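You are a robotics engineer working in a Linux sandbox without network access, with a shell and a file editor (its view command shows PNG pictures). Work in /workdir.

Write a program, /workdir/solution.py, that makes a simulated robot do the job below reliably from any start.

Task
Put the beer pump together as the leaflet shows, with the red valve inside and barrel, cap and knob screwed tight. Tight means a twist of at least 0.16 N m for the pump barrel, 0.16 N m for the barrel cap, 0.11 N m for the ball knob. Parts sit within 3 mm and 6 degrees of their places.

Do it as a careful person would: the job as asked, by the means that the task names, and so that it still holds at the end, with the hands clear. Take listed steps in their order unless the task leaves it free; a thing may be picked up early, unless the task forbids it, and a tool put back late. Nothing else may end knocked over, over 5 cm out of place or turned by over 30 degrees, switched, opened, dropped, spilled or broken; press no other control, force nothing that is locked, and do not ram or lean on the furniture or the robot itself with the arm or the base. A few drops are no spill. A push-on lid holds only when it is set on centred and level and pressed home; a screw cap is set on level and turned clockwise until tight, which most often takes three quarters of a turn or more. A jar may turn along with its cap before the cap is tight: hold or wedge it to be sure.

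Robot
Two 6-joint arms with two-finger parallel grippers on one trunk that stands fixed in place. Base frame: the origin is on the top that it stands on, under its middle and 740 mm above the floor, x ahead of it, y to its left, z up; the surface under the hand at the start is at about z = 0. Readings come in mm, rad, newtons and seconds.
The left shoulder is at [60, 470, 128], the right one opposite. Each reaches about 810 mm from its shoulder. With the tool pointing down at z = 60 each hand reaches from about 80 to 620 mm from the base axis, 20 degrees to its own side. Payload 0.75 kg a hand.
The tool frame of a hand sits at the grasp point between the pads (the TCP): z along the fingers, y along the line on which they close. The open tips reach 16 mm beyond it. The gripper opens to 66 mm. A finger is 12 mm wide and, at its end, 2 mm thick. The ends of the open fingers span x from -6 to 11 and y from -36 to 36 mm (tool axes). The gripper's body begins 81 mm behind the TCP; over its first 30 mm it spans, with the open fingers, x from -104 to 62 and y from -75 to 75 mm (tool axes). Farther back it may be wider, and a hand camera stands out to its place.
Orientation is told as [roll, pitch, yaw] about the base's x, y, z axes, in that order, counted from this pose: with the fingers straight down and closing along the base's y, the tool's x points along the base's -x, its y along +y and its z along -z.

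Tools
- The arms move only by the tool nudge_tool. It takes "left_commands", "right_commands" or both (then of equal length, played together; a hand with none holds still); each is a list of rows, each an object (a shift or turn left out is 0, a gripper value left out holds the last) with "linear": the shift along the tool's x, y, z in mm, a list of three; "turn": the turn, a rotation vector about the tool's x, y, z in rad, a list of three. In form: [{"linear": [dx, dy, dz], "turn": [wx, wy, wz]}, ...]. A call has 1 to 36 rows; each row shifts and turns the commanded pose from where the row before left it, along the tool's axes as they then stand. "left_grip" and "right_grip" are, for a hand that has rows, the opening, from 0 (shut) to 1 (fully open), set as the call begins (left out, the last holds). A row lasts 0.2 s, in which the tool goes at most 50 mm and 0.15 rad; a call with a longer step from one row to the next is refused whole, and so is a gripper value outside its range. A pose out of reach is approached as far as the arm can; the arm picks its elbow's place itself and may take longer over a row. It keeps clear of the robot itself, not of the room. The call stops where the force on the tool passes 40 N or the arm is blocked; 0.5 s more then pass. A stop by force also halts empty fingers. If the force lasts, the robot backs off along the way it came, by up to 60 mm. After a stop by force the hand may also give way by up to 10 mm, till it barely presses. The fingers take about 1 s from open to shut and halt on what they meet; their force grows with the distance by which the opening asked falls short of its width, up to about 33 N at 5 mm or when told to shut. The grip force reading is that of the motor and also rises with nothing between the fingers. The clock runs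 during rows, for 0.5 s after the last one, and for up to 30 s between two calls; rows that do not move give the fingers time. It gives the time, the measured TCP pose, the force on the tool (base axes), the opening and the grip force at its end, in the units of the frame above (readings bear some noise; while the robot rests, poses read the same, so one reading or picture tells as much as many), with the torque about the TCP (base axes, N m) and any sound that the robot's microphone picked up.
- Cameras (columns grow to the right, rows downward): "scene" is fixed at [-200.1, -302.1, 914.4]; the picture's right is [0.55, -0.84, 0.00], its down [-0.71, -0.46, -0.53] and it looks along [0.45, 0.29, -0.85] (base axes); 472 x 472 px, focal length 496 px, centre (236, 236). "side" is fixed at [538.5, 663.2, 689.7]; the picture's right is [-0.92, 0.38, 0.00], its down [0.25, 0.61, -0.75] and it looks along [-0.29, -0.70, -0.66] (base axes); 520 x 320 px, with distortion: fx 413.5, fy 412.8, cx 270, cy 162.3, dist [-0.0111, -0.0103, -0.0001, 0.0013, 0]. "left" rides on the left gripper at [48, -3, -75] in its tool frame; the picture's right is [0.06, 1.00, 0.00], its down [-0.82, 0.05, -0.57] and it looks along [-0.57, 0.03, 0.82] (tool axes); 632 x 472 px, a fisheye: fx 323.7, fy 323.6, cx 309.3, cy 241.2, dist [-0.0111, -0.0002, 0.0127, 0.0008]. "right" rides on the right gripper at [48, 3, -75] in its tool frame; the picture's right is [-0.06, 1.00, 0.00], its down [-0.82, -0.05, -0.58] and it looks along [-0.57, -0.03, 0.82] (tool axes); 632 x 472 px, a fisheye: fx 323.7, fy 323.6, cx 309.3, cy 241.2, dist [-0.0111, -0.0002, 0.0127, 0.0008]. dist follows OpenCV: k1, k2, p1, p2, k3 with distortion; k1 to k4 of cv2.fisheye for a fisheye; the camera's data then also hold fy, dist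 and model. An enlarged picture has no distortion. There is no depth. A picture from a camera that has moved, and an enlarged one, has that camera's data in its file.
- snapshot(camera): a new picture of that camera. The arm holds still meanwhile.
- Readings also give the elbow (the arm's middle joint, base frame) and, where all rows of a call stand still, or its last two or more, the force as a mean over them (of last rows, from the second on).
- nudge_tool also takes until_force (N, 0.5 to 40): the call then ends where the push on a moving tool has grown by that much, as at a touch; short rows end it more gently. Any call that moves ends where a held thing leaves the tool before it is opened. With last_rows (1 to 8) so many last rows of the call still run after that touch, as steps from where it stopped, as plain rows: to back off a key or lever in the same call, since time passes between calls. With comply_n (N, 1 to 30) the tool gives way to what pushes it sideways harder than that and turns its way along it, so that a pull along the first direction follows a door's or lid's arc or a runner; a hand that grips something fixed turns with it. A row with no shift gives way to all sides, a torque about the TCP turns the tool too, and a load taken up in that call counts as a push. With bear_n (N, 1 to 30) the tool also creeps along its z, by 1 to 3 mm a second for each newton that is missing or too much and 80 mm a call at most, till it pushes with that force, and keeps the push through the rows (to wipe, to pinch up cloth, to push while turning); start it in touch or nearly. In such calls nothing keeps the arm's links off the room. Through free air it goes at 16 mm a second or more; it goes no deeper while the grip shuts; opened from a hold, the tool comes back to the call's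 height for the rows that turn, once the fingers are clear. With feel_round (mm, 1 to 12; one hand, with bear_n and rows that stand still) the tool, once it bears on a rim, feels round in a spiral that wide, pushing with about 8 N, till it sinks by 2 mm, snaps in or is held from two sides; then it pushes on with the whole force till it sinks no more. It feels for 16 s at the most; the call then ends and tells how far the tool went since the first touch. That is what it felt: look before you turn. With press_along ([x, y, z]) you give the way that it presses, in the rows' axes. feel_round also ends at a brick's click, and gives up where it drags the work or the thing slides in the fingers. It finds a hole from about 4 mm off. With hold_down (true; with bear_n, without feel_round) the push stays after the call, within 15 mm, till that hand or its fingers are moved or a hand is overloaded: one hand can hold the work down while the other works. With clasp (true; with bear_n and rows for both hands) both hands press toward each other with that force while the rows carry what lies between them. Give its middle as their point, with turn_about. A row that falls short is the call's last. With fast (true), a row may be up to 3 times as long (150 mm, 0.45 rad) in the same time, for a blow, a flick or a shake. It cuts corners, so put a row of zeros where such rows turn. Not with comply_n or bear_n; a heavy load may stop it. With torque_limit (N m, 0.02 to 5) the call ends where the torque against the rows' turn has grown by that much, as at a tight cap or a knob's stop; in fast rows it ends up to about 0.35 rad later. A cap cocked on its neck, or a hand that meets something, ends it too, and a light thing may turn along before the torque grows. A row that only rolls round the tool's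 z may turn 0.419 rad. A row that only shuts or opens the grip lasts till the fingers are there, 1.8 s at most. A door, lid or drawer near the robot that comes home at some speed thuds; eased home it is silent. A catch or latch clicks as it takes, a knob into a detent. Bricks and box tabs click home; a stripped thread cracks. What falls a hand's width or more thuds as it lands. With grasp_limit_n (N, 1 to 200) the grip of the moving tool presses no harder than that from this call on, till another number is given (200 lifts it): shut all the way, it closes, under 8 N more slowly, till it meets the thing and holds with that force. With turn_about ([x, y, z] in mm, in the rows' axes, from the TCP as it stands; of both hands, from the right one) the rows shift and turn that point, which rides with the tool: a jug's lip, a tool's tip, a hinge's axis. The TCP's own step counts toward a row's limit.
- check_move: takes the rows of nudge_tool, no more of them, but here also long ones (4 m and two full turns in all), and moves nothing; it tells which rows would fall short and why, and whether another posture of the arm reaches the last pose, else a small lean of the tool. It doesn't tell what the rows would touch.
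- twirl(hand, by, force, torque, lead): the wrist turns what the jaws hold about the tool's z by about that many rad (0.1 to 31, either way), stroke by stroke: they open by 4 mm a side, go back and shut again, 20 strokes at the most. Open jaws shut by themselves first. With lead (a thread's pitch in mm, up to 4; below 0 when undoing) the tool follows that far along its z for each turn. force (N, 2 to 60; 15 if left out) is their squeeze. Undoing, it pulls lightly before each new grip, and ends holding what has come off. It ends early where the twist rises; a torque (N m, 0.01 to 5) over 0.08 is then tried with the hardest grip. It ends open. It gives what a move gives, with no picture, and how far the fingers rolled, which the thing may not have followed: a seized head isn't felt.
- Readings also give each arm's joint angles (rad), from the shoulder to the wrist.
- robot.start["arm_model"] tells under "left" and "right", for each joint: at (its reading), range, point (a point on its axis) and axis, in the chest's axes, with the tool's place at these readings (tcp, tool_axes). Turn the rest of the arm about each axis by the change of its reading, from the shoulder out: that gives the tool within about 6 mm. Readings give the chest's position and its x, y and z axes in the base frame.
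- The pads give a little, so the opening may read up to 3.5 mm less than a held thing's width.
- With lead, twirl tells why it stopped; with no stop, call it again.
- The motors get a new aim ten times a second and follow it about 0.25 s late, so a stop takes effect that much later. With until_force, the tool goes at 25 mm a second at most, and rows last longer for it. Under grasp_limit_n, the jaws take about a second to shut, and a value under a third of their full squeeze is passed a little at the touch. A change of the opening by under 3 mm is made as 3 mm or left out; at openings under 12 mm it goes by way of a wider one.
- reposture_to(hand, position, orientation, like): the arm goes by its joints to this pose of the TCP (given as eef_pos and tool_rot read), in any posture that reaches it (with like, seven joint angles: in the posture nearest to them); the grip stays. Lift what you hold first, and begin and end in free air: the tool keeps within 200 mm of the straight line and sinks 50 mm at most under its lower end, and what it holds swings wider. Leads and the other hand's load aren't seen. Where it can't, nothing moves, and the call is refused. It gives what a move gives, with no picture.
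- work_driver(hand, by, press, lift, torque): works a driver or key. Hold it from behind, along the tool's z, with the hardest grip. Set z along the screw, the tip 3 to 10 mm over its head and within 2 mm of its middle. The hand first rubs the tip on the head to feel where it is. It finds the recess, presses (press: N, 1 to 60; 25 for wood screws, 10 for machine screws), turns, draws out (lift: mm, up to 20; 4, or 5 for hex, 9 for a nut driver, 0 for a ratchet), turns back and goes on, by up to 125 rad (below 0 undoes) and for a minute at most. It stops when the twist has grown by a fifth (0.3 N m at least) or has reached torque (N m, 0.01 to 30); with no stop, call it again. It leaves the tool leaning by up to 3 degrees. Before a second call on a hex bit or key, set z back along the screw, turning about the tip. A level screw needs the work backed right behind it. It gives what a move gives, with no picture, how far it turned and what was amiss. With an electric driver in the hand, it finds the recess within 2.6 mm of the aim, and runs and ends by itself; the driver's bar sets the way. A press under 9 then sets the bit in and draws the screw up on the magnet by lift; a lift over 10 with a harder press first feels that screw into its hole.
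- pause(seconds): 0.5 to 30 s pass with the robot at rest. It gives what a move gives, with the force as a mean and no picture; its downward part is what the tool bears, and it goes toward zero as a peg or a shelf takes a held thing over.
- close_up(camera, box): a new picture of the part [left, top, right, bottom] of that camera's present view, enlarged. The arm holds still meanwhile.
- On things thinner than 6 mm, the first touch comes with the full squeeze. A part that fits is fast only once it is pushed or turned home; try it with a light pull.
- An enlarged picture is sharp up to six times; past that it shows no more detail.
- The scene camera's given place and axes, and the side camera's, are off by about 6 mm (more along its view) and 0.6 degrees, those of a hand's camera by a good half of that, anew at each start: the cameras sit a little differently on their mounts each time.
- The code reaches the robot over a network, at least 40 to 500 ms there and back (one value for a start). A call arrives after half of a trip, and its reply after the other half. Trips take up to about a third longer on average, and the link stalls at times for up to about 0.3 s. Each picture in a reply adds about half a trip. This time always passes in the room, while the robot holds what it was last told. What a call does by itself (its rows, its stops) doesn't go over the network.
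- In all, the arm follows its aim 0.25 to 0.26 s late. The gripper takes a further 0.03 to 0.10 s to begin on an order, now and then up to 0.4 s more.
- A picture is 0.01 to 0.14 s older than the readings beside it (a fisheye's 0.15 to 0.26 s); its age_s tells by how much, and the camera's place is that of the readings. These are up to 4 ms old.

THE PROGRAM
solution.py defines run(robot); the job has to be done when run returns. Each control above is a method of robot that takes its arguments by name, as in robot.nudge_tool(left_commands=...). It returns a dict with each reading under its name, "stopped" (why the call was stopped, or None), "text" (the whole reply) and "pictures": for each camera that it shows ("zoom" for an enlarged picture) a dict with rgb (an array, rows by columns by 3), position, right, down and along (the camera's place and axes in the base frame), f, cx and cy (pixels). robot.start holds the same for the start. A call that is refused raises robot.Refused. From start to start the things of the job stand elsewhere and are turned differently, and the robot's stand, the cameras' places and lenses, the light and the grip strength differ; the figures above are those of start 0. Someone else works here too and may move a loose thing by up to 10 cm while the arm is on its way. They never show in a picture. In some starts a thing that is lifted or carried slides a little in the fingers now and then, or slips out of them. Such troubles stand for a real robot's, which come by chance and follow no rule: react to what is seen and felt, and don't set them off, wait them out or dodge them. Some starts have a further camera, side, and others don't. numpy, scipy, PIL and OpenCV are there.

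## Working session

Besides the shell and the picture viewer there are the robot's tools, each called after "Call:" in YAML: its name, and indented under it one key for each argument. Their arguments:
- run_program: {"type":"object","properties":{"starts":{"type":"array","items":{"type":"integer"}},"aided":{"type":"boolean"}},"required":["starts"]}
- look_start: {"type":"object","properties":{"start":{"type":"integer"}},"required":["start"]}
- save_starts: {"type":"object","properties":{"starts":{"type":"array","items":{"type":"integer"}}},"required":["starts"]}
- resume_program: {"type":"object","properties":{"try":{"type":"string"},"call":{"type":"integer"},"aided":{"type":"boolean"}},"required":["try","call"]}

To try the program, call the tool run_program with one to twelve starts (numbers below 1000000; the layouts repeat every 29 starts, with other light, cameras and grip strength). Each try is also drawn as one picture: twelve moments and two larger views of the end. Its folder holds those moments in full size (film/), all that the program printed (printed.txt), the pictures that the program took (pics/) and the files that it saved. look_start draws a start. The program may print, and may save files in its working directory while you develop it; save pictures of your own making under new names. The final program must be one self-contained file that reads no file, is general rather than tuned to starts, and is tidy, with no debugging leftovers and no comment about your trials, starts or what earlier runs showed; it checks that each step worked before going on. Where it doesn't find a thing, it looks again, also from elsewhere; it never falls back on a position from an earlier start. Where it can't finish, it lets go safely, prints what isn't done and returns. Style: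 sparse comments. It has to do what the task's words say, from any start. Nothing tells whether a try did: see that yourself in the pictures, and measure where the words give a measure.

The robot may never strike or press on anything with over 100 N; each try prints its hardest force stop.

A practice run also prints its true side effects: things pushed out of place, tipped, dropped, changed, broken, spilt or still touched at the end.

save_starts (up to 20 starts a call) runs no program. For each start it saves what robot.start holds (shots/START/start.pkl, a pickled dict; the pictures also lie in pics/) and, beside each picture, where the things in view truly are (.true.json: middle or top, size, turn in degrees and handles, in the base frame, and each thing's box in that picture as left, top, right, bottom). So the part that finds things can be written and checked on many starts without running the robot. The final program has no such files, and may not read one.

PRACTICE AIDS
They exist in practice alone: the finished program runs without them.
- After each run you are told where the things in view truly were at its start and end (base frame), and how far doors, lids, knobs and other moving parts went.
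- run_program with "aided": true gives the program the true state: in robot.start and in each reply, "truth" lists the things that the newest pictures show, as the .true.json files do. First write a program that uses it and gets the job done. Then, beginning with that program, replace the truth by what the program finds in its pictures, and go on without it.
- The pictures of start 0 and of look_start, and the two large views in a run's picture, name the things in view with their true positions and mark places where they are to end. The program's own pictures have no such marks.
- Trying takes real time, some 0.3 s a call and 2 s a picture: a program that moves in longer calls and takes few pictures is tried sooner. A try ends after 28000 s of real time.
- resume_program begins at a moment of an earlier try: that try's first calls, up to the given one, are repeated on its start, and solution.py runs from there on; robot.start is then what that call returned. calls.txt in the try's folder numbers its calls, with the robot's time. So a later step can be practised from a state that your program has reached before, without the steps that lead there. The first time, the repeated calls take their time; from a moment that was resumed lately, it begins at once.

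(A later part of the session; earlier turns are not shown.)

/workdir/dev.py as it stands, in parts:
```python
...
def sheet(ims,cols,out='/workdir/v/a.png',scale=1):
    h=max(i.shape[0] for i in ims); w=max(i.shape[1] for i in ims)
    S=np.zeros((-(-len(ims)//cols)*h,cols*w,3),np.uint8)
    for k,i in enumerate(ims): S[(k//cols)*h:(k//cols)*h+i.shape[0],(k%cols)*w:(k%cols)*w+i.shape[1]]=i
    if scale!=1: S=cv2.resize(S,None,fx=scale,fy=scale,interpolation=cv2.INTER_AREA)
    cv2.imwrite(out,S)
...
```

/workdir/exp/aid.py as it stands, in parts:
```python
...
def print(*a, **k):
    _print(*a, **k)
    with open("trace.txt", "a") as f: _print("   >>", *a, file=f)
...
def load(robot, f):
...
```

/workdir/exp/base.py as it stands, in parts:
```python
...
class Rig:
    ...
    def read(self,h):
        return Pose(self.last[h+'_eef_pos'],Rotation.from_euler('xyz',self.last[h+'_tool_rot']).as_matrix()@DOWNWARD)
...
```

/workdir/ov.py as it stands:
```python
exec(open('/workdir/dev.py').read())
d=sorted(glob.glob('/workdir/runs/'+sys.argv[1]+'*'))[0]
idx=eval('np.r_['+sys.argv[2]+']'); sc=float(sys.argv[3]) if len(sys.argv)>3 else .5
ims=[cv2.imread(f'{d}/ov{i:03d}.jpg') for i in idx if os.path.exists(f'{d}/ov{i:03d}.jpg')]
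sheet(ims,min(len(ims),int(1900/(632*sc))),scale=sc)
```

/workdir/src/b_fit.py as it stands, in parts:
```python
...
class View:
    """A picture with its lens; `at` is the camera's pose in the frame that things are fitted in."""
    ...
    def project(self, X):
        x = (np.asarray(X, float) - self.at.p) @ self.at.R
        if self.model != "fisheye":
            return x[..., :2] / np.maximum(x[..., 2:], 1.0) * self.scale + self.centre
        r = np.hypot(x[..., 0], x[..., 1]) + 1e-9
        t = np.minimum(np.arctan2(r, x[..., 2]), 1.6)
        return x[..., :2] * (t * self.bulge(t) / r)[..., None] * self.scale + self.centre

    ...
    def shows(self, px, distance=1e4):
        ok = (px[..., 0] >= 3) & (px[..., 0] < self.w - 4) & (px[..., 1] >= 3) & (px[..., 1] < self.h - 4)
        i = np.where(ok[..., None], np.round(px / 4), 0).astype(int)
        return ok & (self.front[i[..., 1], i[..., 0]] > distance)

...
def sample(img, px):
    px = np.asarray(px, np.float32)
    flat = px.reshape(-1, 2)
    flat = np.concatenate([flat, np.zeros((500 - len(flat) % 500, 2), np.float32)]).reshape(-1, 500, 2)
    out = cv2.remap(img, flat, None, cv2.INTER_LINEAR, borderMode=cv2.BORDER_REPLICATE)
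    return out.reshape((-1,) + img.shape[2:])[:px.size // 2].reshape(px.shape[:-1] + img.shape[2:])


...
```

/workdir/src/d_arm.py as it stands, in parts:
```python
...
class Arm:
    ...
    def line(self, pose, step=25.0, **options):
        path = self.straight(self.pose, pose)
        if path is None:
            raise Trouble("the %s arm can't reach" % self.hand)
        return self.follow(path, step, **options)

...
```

```bash
cd /workdir && sed -n '/^14[0-9] /,/^166 /p' runs/031_start0/trace.txt | cut -c1-200 | head -40; echo ...; awk '/== ck barrel_on/{f=1} f{print} /== ck plunger/{exit}' runs/031_start0/trace.txt | grep -v "pause" | cut -c1-190
```

```text
140 pause seconds=0.7 t=333.8 | l p [409.5  58.6  27.9] z [ 0.1 -0. ] F [-0.2  0.3  1.4] tw -0.06 q6 -1.76 w 43.6
141 nudge left=1 left_grip=0.0 t=335.0 | l p [408.7  59.7  26.1] z [-0.3  0.4] F [-2.6  3.   0.9] tw -0.04 q6 -1.76 w 19.4
142 pause seconds=0.7 t=336.3 | l p [408.8  59.7  26. ] z [-0.3  0.4] F [-4.4  4.9  1.1] tw -0.03 q6 -1.76 w 19.4
   >> close left check valve width 19.4 [-0.28 -1.18  3.01]
143 nudge left=4 t=337.7 | l p [407.8  60.6  44.4] z [-1.   1.2] F [ 0.7 -0.5 -3.4] tw 0.01 q6 -1.76 w 19.4
144 nudge left=15 t=341.6 | l p [208.5 139.1 130.2] z [-0.3 -0.5] F [0.8 0.8 1.7] tw 0.05 q6 -1.85 w 19.4
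145 pause seconds=0.7 t=342.9 | l p [208.6 139.1 129.5] z [-0.3 -0.5] F [ 0.5 -0.2  1.6] tw 0.01 q6 -1.85 w 19.4
146 close camera=left box=[171, 66, 434, 281] t=None pic 40
   >> held check valve ['0.97', '0.98', '0.96', '0.38', '0.97'] [ 1.13 -0.05 -0.97] [-0.01 -0.    0.  ]
   >> line up 0.90 0.77 [-0.06 -0.04  0.61]
147 nudge left=3 t=345.0 | l p [206.5 138.9 115.4] z [-1.  -0.4] F [ 0.  -0.2  1.2] tw 0.02 q6 -1.86 w 19.4
148 pause seconds=0.7 t=346.3 | l p [206.7 139.1 114.9] z [-1.  -0.3] F [-0.4  0.1  1.5] tw 0.03 q6 -1.86 w 19.4
149 nudge left=1 t=347.1 | l p [207.5 139.5 113.9] z [-1.1 -0.1] F [-1.2  1.4  0.6] tw 0.01 q6 -1.86 w 19.4
150 pause seconds=0.7 t=348.4 | l p [207.9 139.6 113.8] z [-1.  -0.1] F [-1.1  0.5  0.3] tw -0.04 q6 -1.86 w 19.4
151 nudge left=1 t=349.2 | l p [208.5 140.2 114. ] z [-0.8  0. ] F [ 1.7 -2.5 -1.3] tw -0.06 q6 -1.86 w 19.4
152 pause seconds=0.7 t=350.5 | l p [208.7 140.  114.4] z [-0.7 -0.1] F [ 1.6 -3.2 -0.6] tw -0.09 q6 -1.86 w 19.4
153 nudge until_force=14.0 left=4 t=352.1 | l p [209.  140.4 105.4] z [-0.5 -0. ] F [1.1 0.5 2.3] tw -0.06 q6 -1.85 w 19.4
154 pause seconds=0.7 t=353.4 | l p [209.  140.4 105.2] z [-0.5 -0. ] F [1.2 0.2 1.7] tw -0.04 q6 -1.85 w 19.4
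   >>   lower 9 9.0 [ 0.64 -0.5 ]
155 nudge until_force=14.0 left=5 t=355.1 | l p [208.3 141.  101.7] z [-0.5 -0.1] F [ 0.5  0.9 -1.3] tw 0.09 q6 -1.85 w 19.4 STOP stopped in row 5 (left hand): the force on the tool changed by as much
156 pause seconds=0.7 t=356.3 | l p [208.4 141.  101.8] z [-0.6 -0.1] F [ 0.6 -0.2 -0.8] tw 0.02 q6 -1.86 w 19.4
   >>   lower -4 5.6 [ 0.17 -1.22]
157 nudge left=5 t=358.0 | l p [208.1 141.2 125.2] z [-1.1  0.7] F [ 0.4 -1.1 -1.8] tw 0.02 q6 -1.86 w 19.4
158 pause seconds=0.7 t=359.3 | l p [208.2 141.1 125.6] z [-1.1  0.6] F [-0.2 -0.3 -2.3] tw 0.02 q6 -1.86 w 19.4
159 close camera=left box=[175, 65, 444, 286] t=None pic 41
   >> held check valve ['0.97', '0.98', '0.97', '0.13', '0.97'] [-0.    0.03  0.02] [-0. -0.  0.]
   >> line up 0.93 0.77 [0.16 0.24 0.68]
160 nudge left=3 t=361.4 | l p [208.6 139.8 113.8] z [-1.4  0.6] F [-0.7 -1.3  2.8] tw 0.03 q6 -1.86 w 19.4
161 pause seconds=0.7 t=362.7 | l p [208.6 139.9 113.6] z [-1.5  0.6] F [-0.5 -0.4  1.3] tw 0.11 q6 -1.86 w 19.4
162 nudge until_force=14.0 left=4 t=364.1 | l p [209.1 140.3 104.6] z [-1.   0.2] F [ 0.7 -0.1  1.2] tw -0.04 q6 -1.86 w 19.4
163 pause seconds=0.7 t=365.4 | l p [209.1 140.3 104.1] z [-1.   0.2] F [ 1.  -0.1  1.8] tw -0.06 q6 -1.86 w 19.4
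   >>   lower 9 7.8 [ 0.43 -0.15]
164 nudge until_force=14.0 left=4 t=366.9 | l p [209.  141.2 102.5] z [-0.9  0. ] F [ 0.   1.7 -1.4] tw -0.01 q6 -1.86 w 19.4 STOP stopped in row 4 (left hand): the force on the tool changed by as muc
165 pause seconds=0.7 t=368.3 | l p [208.4 142.2 103. ] z [-1.2  0.5] F [ 0.   1.4 -1.1] tw -0.08 q6 -1.86 w 19.4
   >>   lower -4 6.8 [ 0.03 -2.14]
166 nudge left=5 t=369.9 | l p [207.  143.1 124.6] z [-1.8  1.5] F [ 0.1 -1.  -2.6] tw -0.02 q6 -1.86 w 19.4
...
   >> == ck barrel_on call 476 pics 77 cpu 167
477 nudge right=20 right_grip=0.576 t=866.4 | r p [241.   59.8  60. ] z [-21.3  43.2] F [-1.1 -3.   1.5] tw 0.01 q6 -1.93 w 38.0
478 nudge right=2 t=867.5 | r p [238.1  71.5  50. ] z [-20.7  43.6] F [-2.8 -3.8  1.7] tw 0.05 q6 -1.92 w 38.0
479 nudge right=3 t=868.7 | r p [232.2  89.4  38.4] z [-20.6  43.7] F [-2.1 -4.5  1.7] tw 0.01 q6 -1.91 w 38.0
481 nudge right=1 t=870.8 | r p [231.   92.   35.1] z [-20.6  43.5] F [-2.7 -4.3  1.2] tw -0.02 q6 -1.91 w 38.0
483 nudge right=1 t=872.9 | r p [230.9  92.4  34.7] z [-20.6  43.7] F [1.2 3.2 0.9] tw 0.01 q6 -1.92 w 38.0
485 nudge right=1 t=875.0 | r p [232.4  91.7  33.7] z [-20.4  43.6] F [-1.6 -0.5 -1.6] tw 0.00 q6 -1.91 w 38.0
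487 nudge right=1 right_grip=0.0 t=877.5 | r p [232.6  91.4  34.8] z [-20.6  43.4] F [-0.9 -1.1 -0.5] tw -0.03 q6 -1.91 w 15.7
   >> close right pump body width 15.7 [ 0.35 -0.03 -0.2 ]
489 nudge left=3 t=880.0 | l p [210.1 140.8 187. ] z [ 0.9 -1.6] F [ 0.8  0.6 11.2] tw -0.07 q6 2.63 w 37.4
490 nudge torque_limit=0.2 left=36 t=889.0 | l p [210.2 141.1 184.4] z [ 0.8 -1.1] F [ 0.7 -0.5  4.8] tw 0.10 q6 -2.64 w 37.3
491 nudge torque_limit=0.2 left=1 t=889.9 | l p [210.2 141.1 184.3] z [ 0.8 -1.1] F [0.3 0.1 2.4] tw 0.13 q6 -2.78 w 37.3
   >>   stroke 5.4 rise 4.3 twist 0.07 False [0.72 0.58]
493 nudge left=3 t=892.4 | l p [210.2 141.2 184.3] z [ 0.8 -1.1] F [ 0.4 -0.6  0.7] tw -0.04 q6 -2.79 w 37.3
495 nudge left=1 left_grip=0.894 t=894.9 | l p [210.2 141.2 184.3] z [ 0.9 -1.1] F [ 0.6 -0.2  0.6] tw -0.07 q6 -2.78 w 59.2
497 nudge left=14 t=899.6 | l p [209.4 141.7 183.9] z [ 1.  -0.8] F [-1.1  1.1 -1.1] tw -0.02 q6 2.79 w 59.2
499 nudge left=1 t=901.7 | l p [207.8 140.4 182.4] z [-0.2  0.4] F [-1.8  3.4 -1.4] tw 0.07 q6 2.80 w 59.2
501 nudge left=1 t=904.0 | l p [209.2 139.  184. ] z [ 0.1 -0.2] F [ 0.8 -2.9  0.4] tw 0.06 q6 2.79 w 59.2
503 nudge left=1 t=906.1 | l p [208.5 141.6 184.1] z [-0.1  0.3] F [ 0.2 -1.8 -0.2] tw -0.05 q6 2.79 w 59.2
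505 nudge left=1 t=908.2 | l p [209.8 139.  184.5] z [ 0.1 -0.6] F [-1.2  1.2 -0.7] tw 0.07 q6 2.79 w 59.2
507 nudge left=1 t=910.3 | l p [209.4 140.4 184.5] z [-0.  -0.1] F [ 0.  -1.5  0.5] tw 0.03 q6 2.79 w 59.2
509 nudge left=1 left_grip=0.0 t=912.8 | l p [209.8 141.2 184.4] z [0.1 0.2] F [ 0.4 -1.  -0.1] tw 0.01 q6 2.79 w 36.4
511 nudge left=3 t=915.3 | l p [209.8 141.1 184.3] z [0.1 0.2] F [0.5 0.7 8.5] tw -0.11 q6 2.79 w 36.4
512 nudge torque_limit=0.2 left=36 t=923.2 | l p [210.6 140.9 182.5] z [0.1 0.1] F [ 0.7 -0.7  5.6] tw 0.07 q6 -2.49 w 36.2
513 nudge torque_limit=0.2 left=2 t=924.2 | l p [210.6 140.9 182.4] z [0.1 0.1] F [ 2.2 -1.1  4.2] tw 0.10 q6 -2.79 w 36.2
   >>   stroke 11.0 rise 2.2 twist 0.10 False [1.02 0.27]
515 nudge left=3 t=926.8 | l p [210.6 140.9 182.5] z [0.1 0.2] F [-0.1  1.5  0.3] tw -0.07 q6 -2.79 w 36.2
517 nudge left=1 left_grip=0.894 t=929.1 | l p [210.8 140.9 182.5] z [0.2 0.3] F [-0.   1.9 -0.4] tw -0.04 q6 -2.79 w 59.2
519 nudge left=14 t=933.8 | l p [210.  139.9 182.2] z [ 0.2 -0. ] F [ 0.5 -0.6  0.5] tw -0.03 q6 2.79 w 59.2
521 nudge left=1 t=935.9 | l p [208.9 140.7 180.5] z [-0.1  0.2] F [ 1.1 -3.9  1.1] tw 0.05 q6 2.79 w 59.2
523 nudge left=1 t=938.0 | l p [208.6 140.8 181.7] z [-0.2  0.2] F [-0.1 -0.5 -2.1] tw 0.03 q6 2.79 w 59.2
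525 nudge left=1 t=940.1 | l p [210.1 140.  180.7] z [ 0.2 -0.2] F [ 2.4 -3.4  1.3] tw -0.05 q6 2.79 w 59.2
527 nudge left=1 t=942.2 | l p [208.8 140.7 182.5] z [-0.1  0.1] F [-1.3  1.6 -1.8] tw -0.02 q6 2.80 w 59.2
529 nudge left=1 left_grip=0.0 t=944.7 | l p [209.8 140.6 183.1] z [-0.1 -0.1] F [ 0.3  1.7 -0.6] tw 0.02 q6 2.79 w 36.9
531 nudge left=3 t=947.2 | l p [209.9 140.6 183. ] z [-0.1  0. ] F [0.3 0.6 6.1] tw 0.00 q6 2.80 w 36.7
532 nudge torque_limit=0.2 left=36 t=955.9 | l p [211.7 140.9 181.1] z [0.1 0.1] F [ 0.8 -1.   4.4] tw 0.10 q6 -2.49 w 36.5
533 nudge torque_limit=0.2 left=2 t=956.9 | l p [211.5 140.7 181. ] z [0.1 0.2] F [ 1.6 -1.6  6. ] tw 0.08 q6 -2.79 w 36.5
   >>   stroke 16.6 rise 0.7 twist 0.09 False [2.01 0.09]
535 nudge left=3 t=959.4 | l p [211.5 140.7 181. ] z [0.1 0.2] F [1.4 0.4 3.5] tw -0.01 q6 -2.79 w 36.5
537 nudge left=1 left_grip=0.894 t=961.9 | l p [211.8 140.2 181. ] z [ 0.2 -0. ] F [ 0.9 -0.5  1.6] tw -0.02 q6 -2.79 w 58.7
539 nudge left=14 t=966.6 | l p [210.4 139.6 180.7] z [-0.  -0.1] F [-0.4 -0.1 -0.3] tw -0.04 q6 2.79 w 58.7
541 nudge left=1 t=968.7 | l p [208.3 140.9 178.5] z [-0.1  0.3] F [ 2.8 -3.7  0.6] tw 0.07 q6 2.79 w 58.7
543 nudge left=1 t=970.8 | l p [207.8 140.7 179.6] z [-0.2  0.3] F [-0.2 -0.5 -2.4] tw 0.02 q6 2.79 w 58.7
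545 nudge left=1 t=973.0 | l p [210.6 140.7 180.3] z [0.  0.1] F [ 0.8 -2.  -0.4] tw -0.04 q6 2.79 w 58.7
547 nudge left=1 t=975.1 | l p [208.6 139.8 180.3] z [-0.  -0.1] F [ 1.7 -4.2  0.2] tw -0.08 q6 2.79 w 58.7
549 nudge left=1 t=977.2 | l p [208.7 140.7 180.7] z [-0.1  0. ] F [-1.4  1.  -1.6] tw 0.05 q6 2.79 w 58.7
551 nudge left=1 left_grip=0.0 t=979.7 | l p [210.2 140.6 181.5] z [-0.1 -0.1] F [-0.8  1.1 -0.6] tw 0.09 q6 2.78 w 37.3
553 nudge left=3 t=982.3 | l p [210.2 140.6 181.5] z [-0.1 -0.1] F [ 0.8 -0.7  7.8] tw -0.02 q6 2.78 w 37.3
554 nudge torque_limit=0.2 left=36 t=990.4 | l p [209.7 141.7 180.8] z [-0.2  0.1] F [0.4 0.9 0. ] tw -0.30 q6 0.69 w 37.3 STOP stopped in row 31 (left hand): the torque grew by the amount a
   >>   stroke 18.7 rise 0.1 twist -0.27 True [0.27 0.98]
556 nudge left=3 t=993.1 | l p [209.7 141.5 180.8] z [-0.2  0.1] F [0.2 0.6 5. ] tw -0.18 q6 0.69 w 37.3
557 nudge left=1 t=993.9 | l p [209.7 141.5 180.7] z [-0.2  0.1] F [0.1 0.5 3.2] tw 0.17 q6 0.69 w 37.3
558 nudge left=1 t=994.7 | l p [209.8 141.5 180.7] z [-0.2  0.1] F [-0.9 -0.2  6.4] tw 0.33 q6 0.67 w 37.3
559 nudge left=1 t=995.5 | l p [209.8 141.5 180.6] z [-0.2  0.2] F [-1.  -0.5  6.8] tw 0.26 q6 0.65 w 37.3
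560 nudge left=1 t=996.3 | l p [209.7 141.7 180.5] z [-0.2  0.1] F [-1.   0.8  5.4] tw 0.16 q6 0.62 w 37.1
561 nudge left=1 t=997.1 | l p [209.3 142.1 180.5] z [-0.3  0.3] F [-1.   0.3  4.4] tw 0.06 q6 0.59 w 36.7
562 nudge left=1 t=998.0 | l p [209.3 142.1 180.4] z [-0.3  0.3] F [-1.3  0.6  7.9] tw 0.16 q6 0.56 w 36.5
563 nudge left=1 t=998.8 | l p [209.  142.3 180.3] z [-0.3  0.4] F [-0.4  1.   7.2] tw 0.16 q6 0.54 w 36.4
564 nudge left=1 t=999.6 | l p [209.  142.3 180.1] z [-0.4  0.4] F [-1.1 -0.4  6.1] tw 0.18 q6 0.51 w 36.4
565 nudge left=1 t=1000.4 | l p [209.  142.2 180.1] z [-0.3  0.3] F [-0.3  0.2  5.8] tw 0.17 q6 0.49 w 36.4
566 nudge left=1 t=1001.2 | l p [209.2 142.  180. ] z [-0.3  0.2] F [-0.3  0.   6.9] tw 0.30 q6 0.47 w 36.4
   >>   tighten [0.17 0.33 0.26 0.16 0.06 0.16 0.16 0.18 0.17 0.3 ]
567 nudge left=3 t=1002.4 | l p [209.2 142.1 180. ] z [-0.3  0.3] F [1.  0.6 4.2] tw -0.14 q6 0.47 w 36.2
568 nudge torque_limit=0.2 left=36 t=1003.5 | l p [209.2 142.2 179.9] z [-0.3  0.3] F [-0.2  1.6  0. ] tw -0.35 q6 0.41 w 36.2 STOP stopped in row 3 (left hand): the torque grew by the amoun
   >>   stroke 18.7 rise -0.8 twist -0.30 True [-0.32  1.6 ]
570 nudge left=3 t=1006.0 | l p [209.1 142.1 179.8] z [-0.3  0.3] F [0.1 0.4 7.4] tw -0.25 q6 0.42 w 36.2
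571 nudge left=1 t=1006.8 | l p [209.1 142.1 179.8] z [-0.3  0.3] F [-0.2  0.2  6.8] tw 0.17 q6 0.42 w 36.2
572 nudge left=1 t=1007.6 | l p [209.1 142.2 179.8] z [-0.3  0.3] F [-0.9  0.3  4. ] tw 0.37 q6 0.40 w 36.2
573 nudge left=1 t=1008.4 | l p [209.1 142.3 179.8] z [-0.2  0.4] F [-1.5 -0.1  3.7] tw 0.37 q6 0.37 w 36.2
574 nudge left=1 t=1009.2 | l p [209.1 142.4 179.8] z [-0.3  0.4] F [-0.6  0.   4.9] tw 0.33 q6 0.35 w 36.2
575 nudge left=1 t=1010.0 | l p [209.2 142.4 179.8] z [-0.3  0.4] F [0.1 0.3 5.2] tw 0.38 q6 0.32 w 36.2
   >>   tighten [0.17 0.37 0.37 0.33 0.38]
577 nudge left=3 t=1012.6 | l p [209.4 142.5 179.9] z [-0.3  0.4] F [-0.2  1.1  0.3] tw -0.13 q6 0.32 w 36.2
578 nudge left=1 left_grip=0.894 t=1013.8 | l p [209.7 141.8 179.7] z [-0.2  0.3] F [ 0.4  0.2 -0.4] tw -0.07 q6 0.33 w 59.2
580 nudge left=6 t=1016.9 | l p [209.1 142.7 237. ] z [-0.6  0.8] F [-0.3 -1.1 -2.2] tw 0.06 q6 0.33 w 59.2
581 nudge right=1 right_grip=0.576 t=1017.9 | r p [232.9  92.1  35.3] z [-20.7  43.6] F [0.3 0.2 0.5] tw -0.05 q6 -1.92 w 37.6
583 nudge right=5 t=1020.9 | r p [250.   56.3  54.1] z [-20.8  43.3] F [ 2.2  4.6 -2.5] tw 0.00 q6 -1.93 w 37.6
584 nudge left=8 left_grip=1.0 t=1023.1 | l p [149.7 350.8 301.7] z [ 10.7 -13.3] F [-0.6 -1.4  1.8] tw 0.06 q6 0.03 w 66.1
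585 nudge right=5 t=1025.3 | r p [277.7  36.6 154.7] z [-18.3  49.4] F [ 3.7  4.5 -1.4] tw -0.03 q6 -2.02 w 37.6
587 close camera=right box=[291, 48, 405, 295] t=None pic 78
   >> measure pump barrel 0.90 0.84 [ 1.07 -1.03  1.37] [0. 0.]
   >> The pump barrel is in place.
   >> == ck plunger call 588 pics 78 cpu 170
```

```bash
cd /workdir && python ov.py 031 "23,86,87,40,77,78,80,81,122" 0.9; python - <<'E'
import cv2; im=cv2.imread('/workdir/v/a.png'); print(im.shape)
E
```

```text
(1706, 1706, 3)
```

View /workdir/v/a.png

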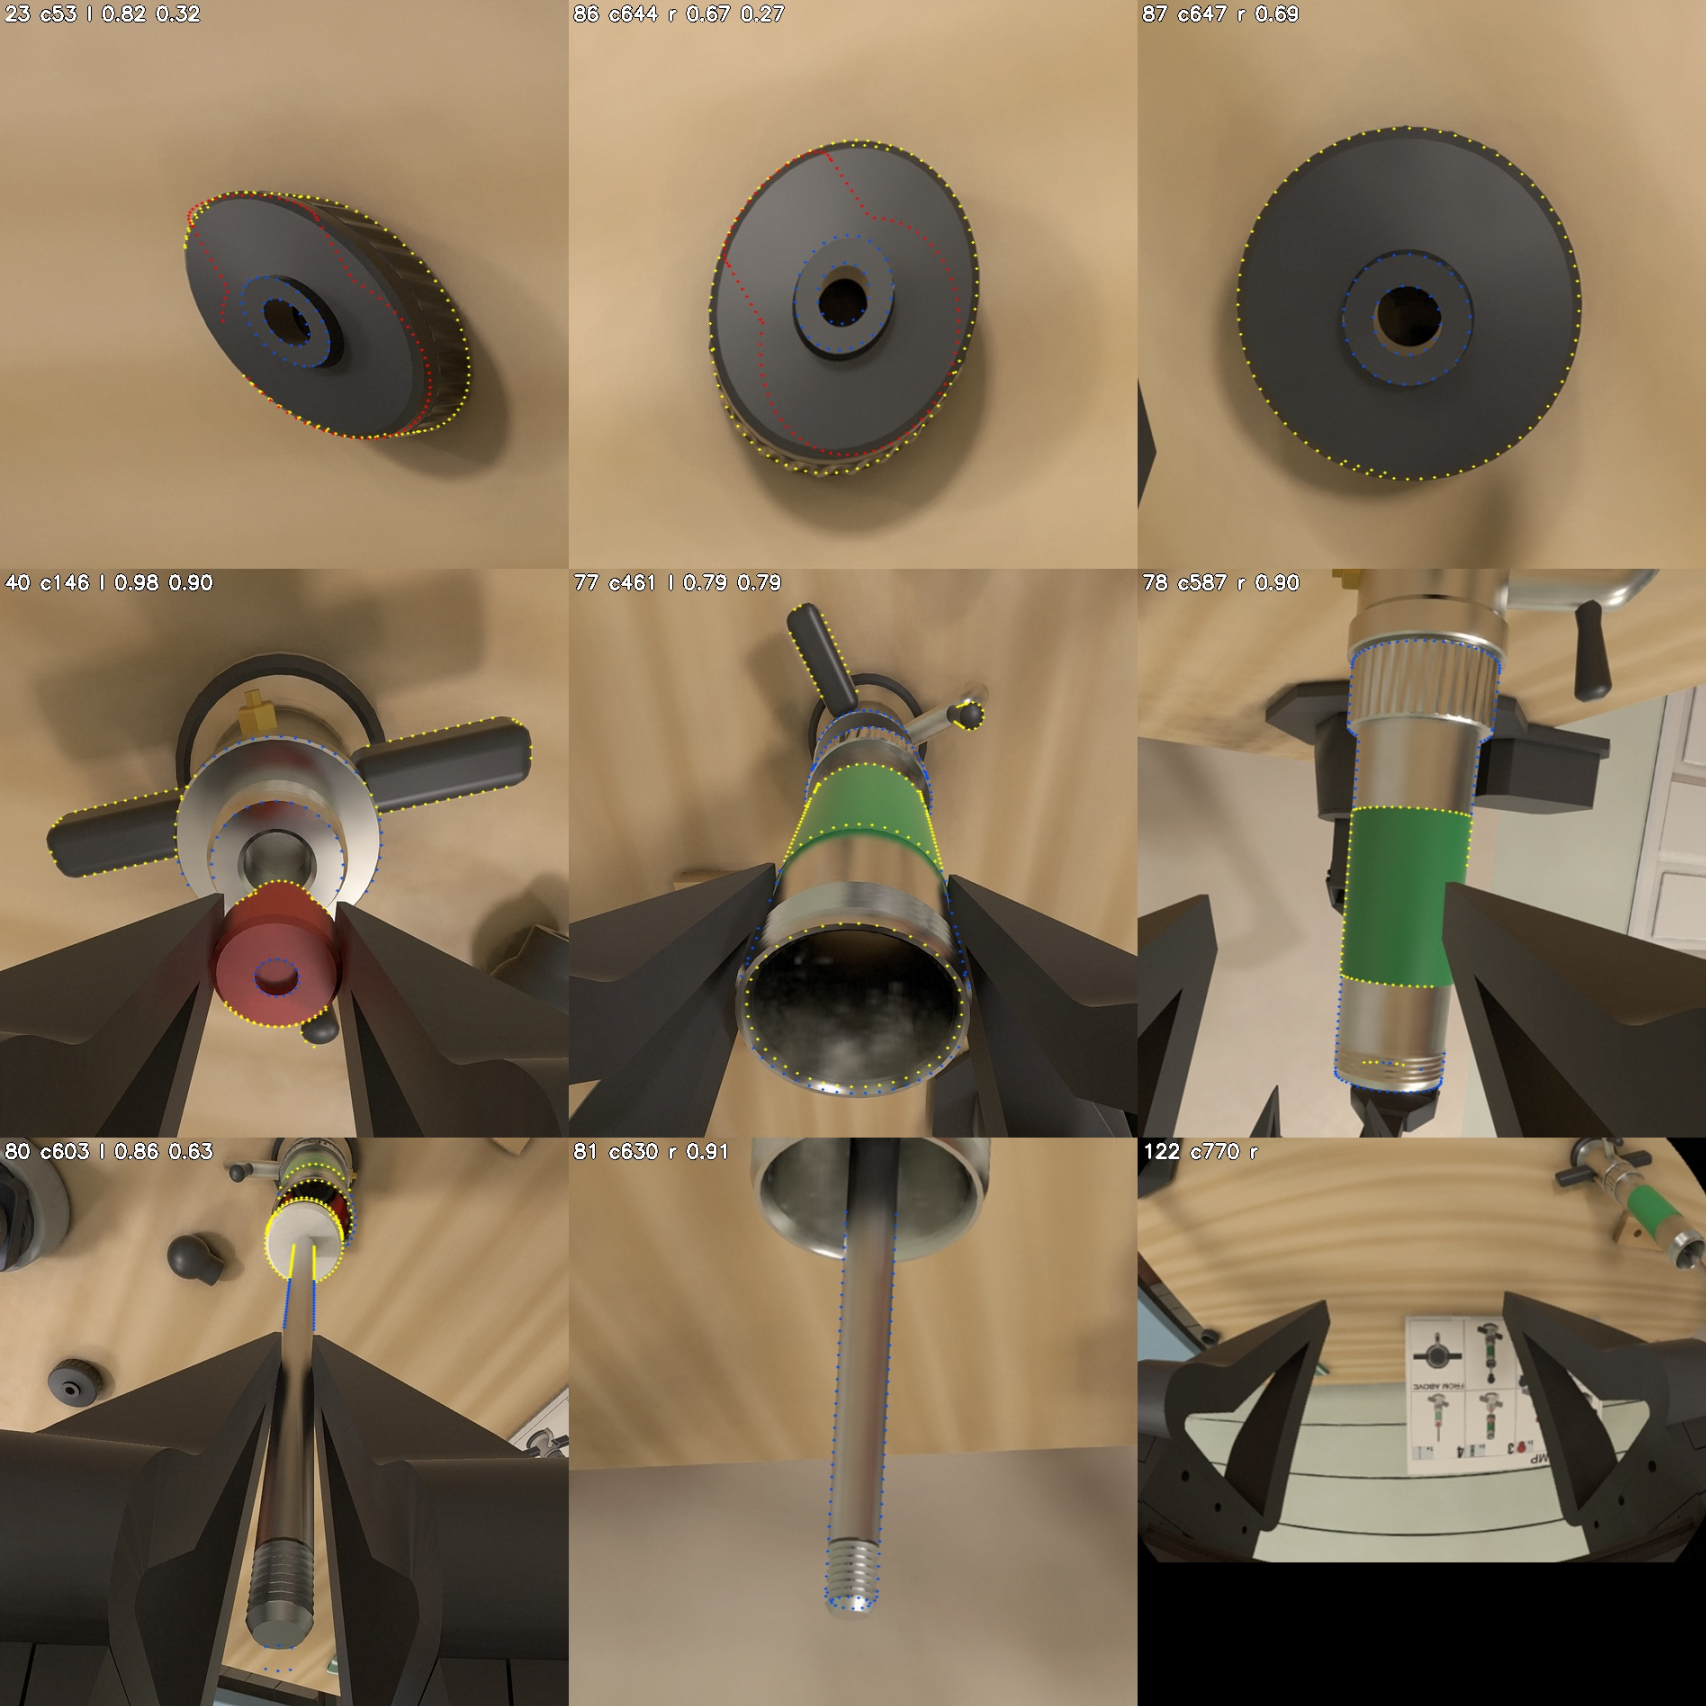

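```bash
cd /workdir && cat > /tmp/mos.py <<'E'
exec(open('/workdir/dev.py').read())
import pickle
ims=[]
for n in (0,3,7,12,20,25):
    S=pickle.load(open(f'/workdir/shots/{n}/start.pkl','rb'))
    x,y=np.meshgrid(np.arange(900,-300,-4.),np.arange(900,-900,-4.),indexing='ij'); X=np.dstack([x,y,0*x])
    out=np.zeros(X.shape,np.float32)
    for cam in ('left','right','side','scene'):
        if cam not in S['pictures']: continue
        v=View(S['pictures'][cam]); px=v.project(X); ok=v.shows(px)
        c=sample(v.rgb.astype(np.float32),px); ok&=c.sum(2)>170
        out[ok]=c[ok]
    im=out[...,::-1].astype(np.uint8).copy()
    for a in range(-800,900,200):
        cv2.line(im,((900-a)//4,0),((900-a)//4,299),(255,255,255),1); cv2.line(im,(0,(900-a)//4),(449,(900-a)//4),(255,255,255),1)
    ims.append(im)
sheet(ims,3,scale=1)
E
python /tmp/mos.py
```

```text
(no output)
```

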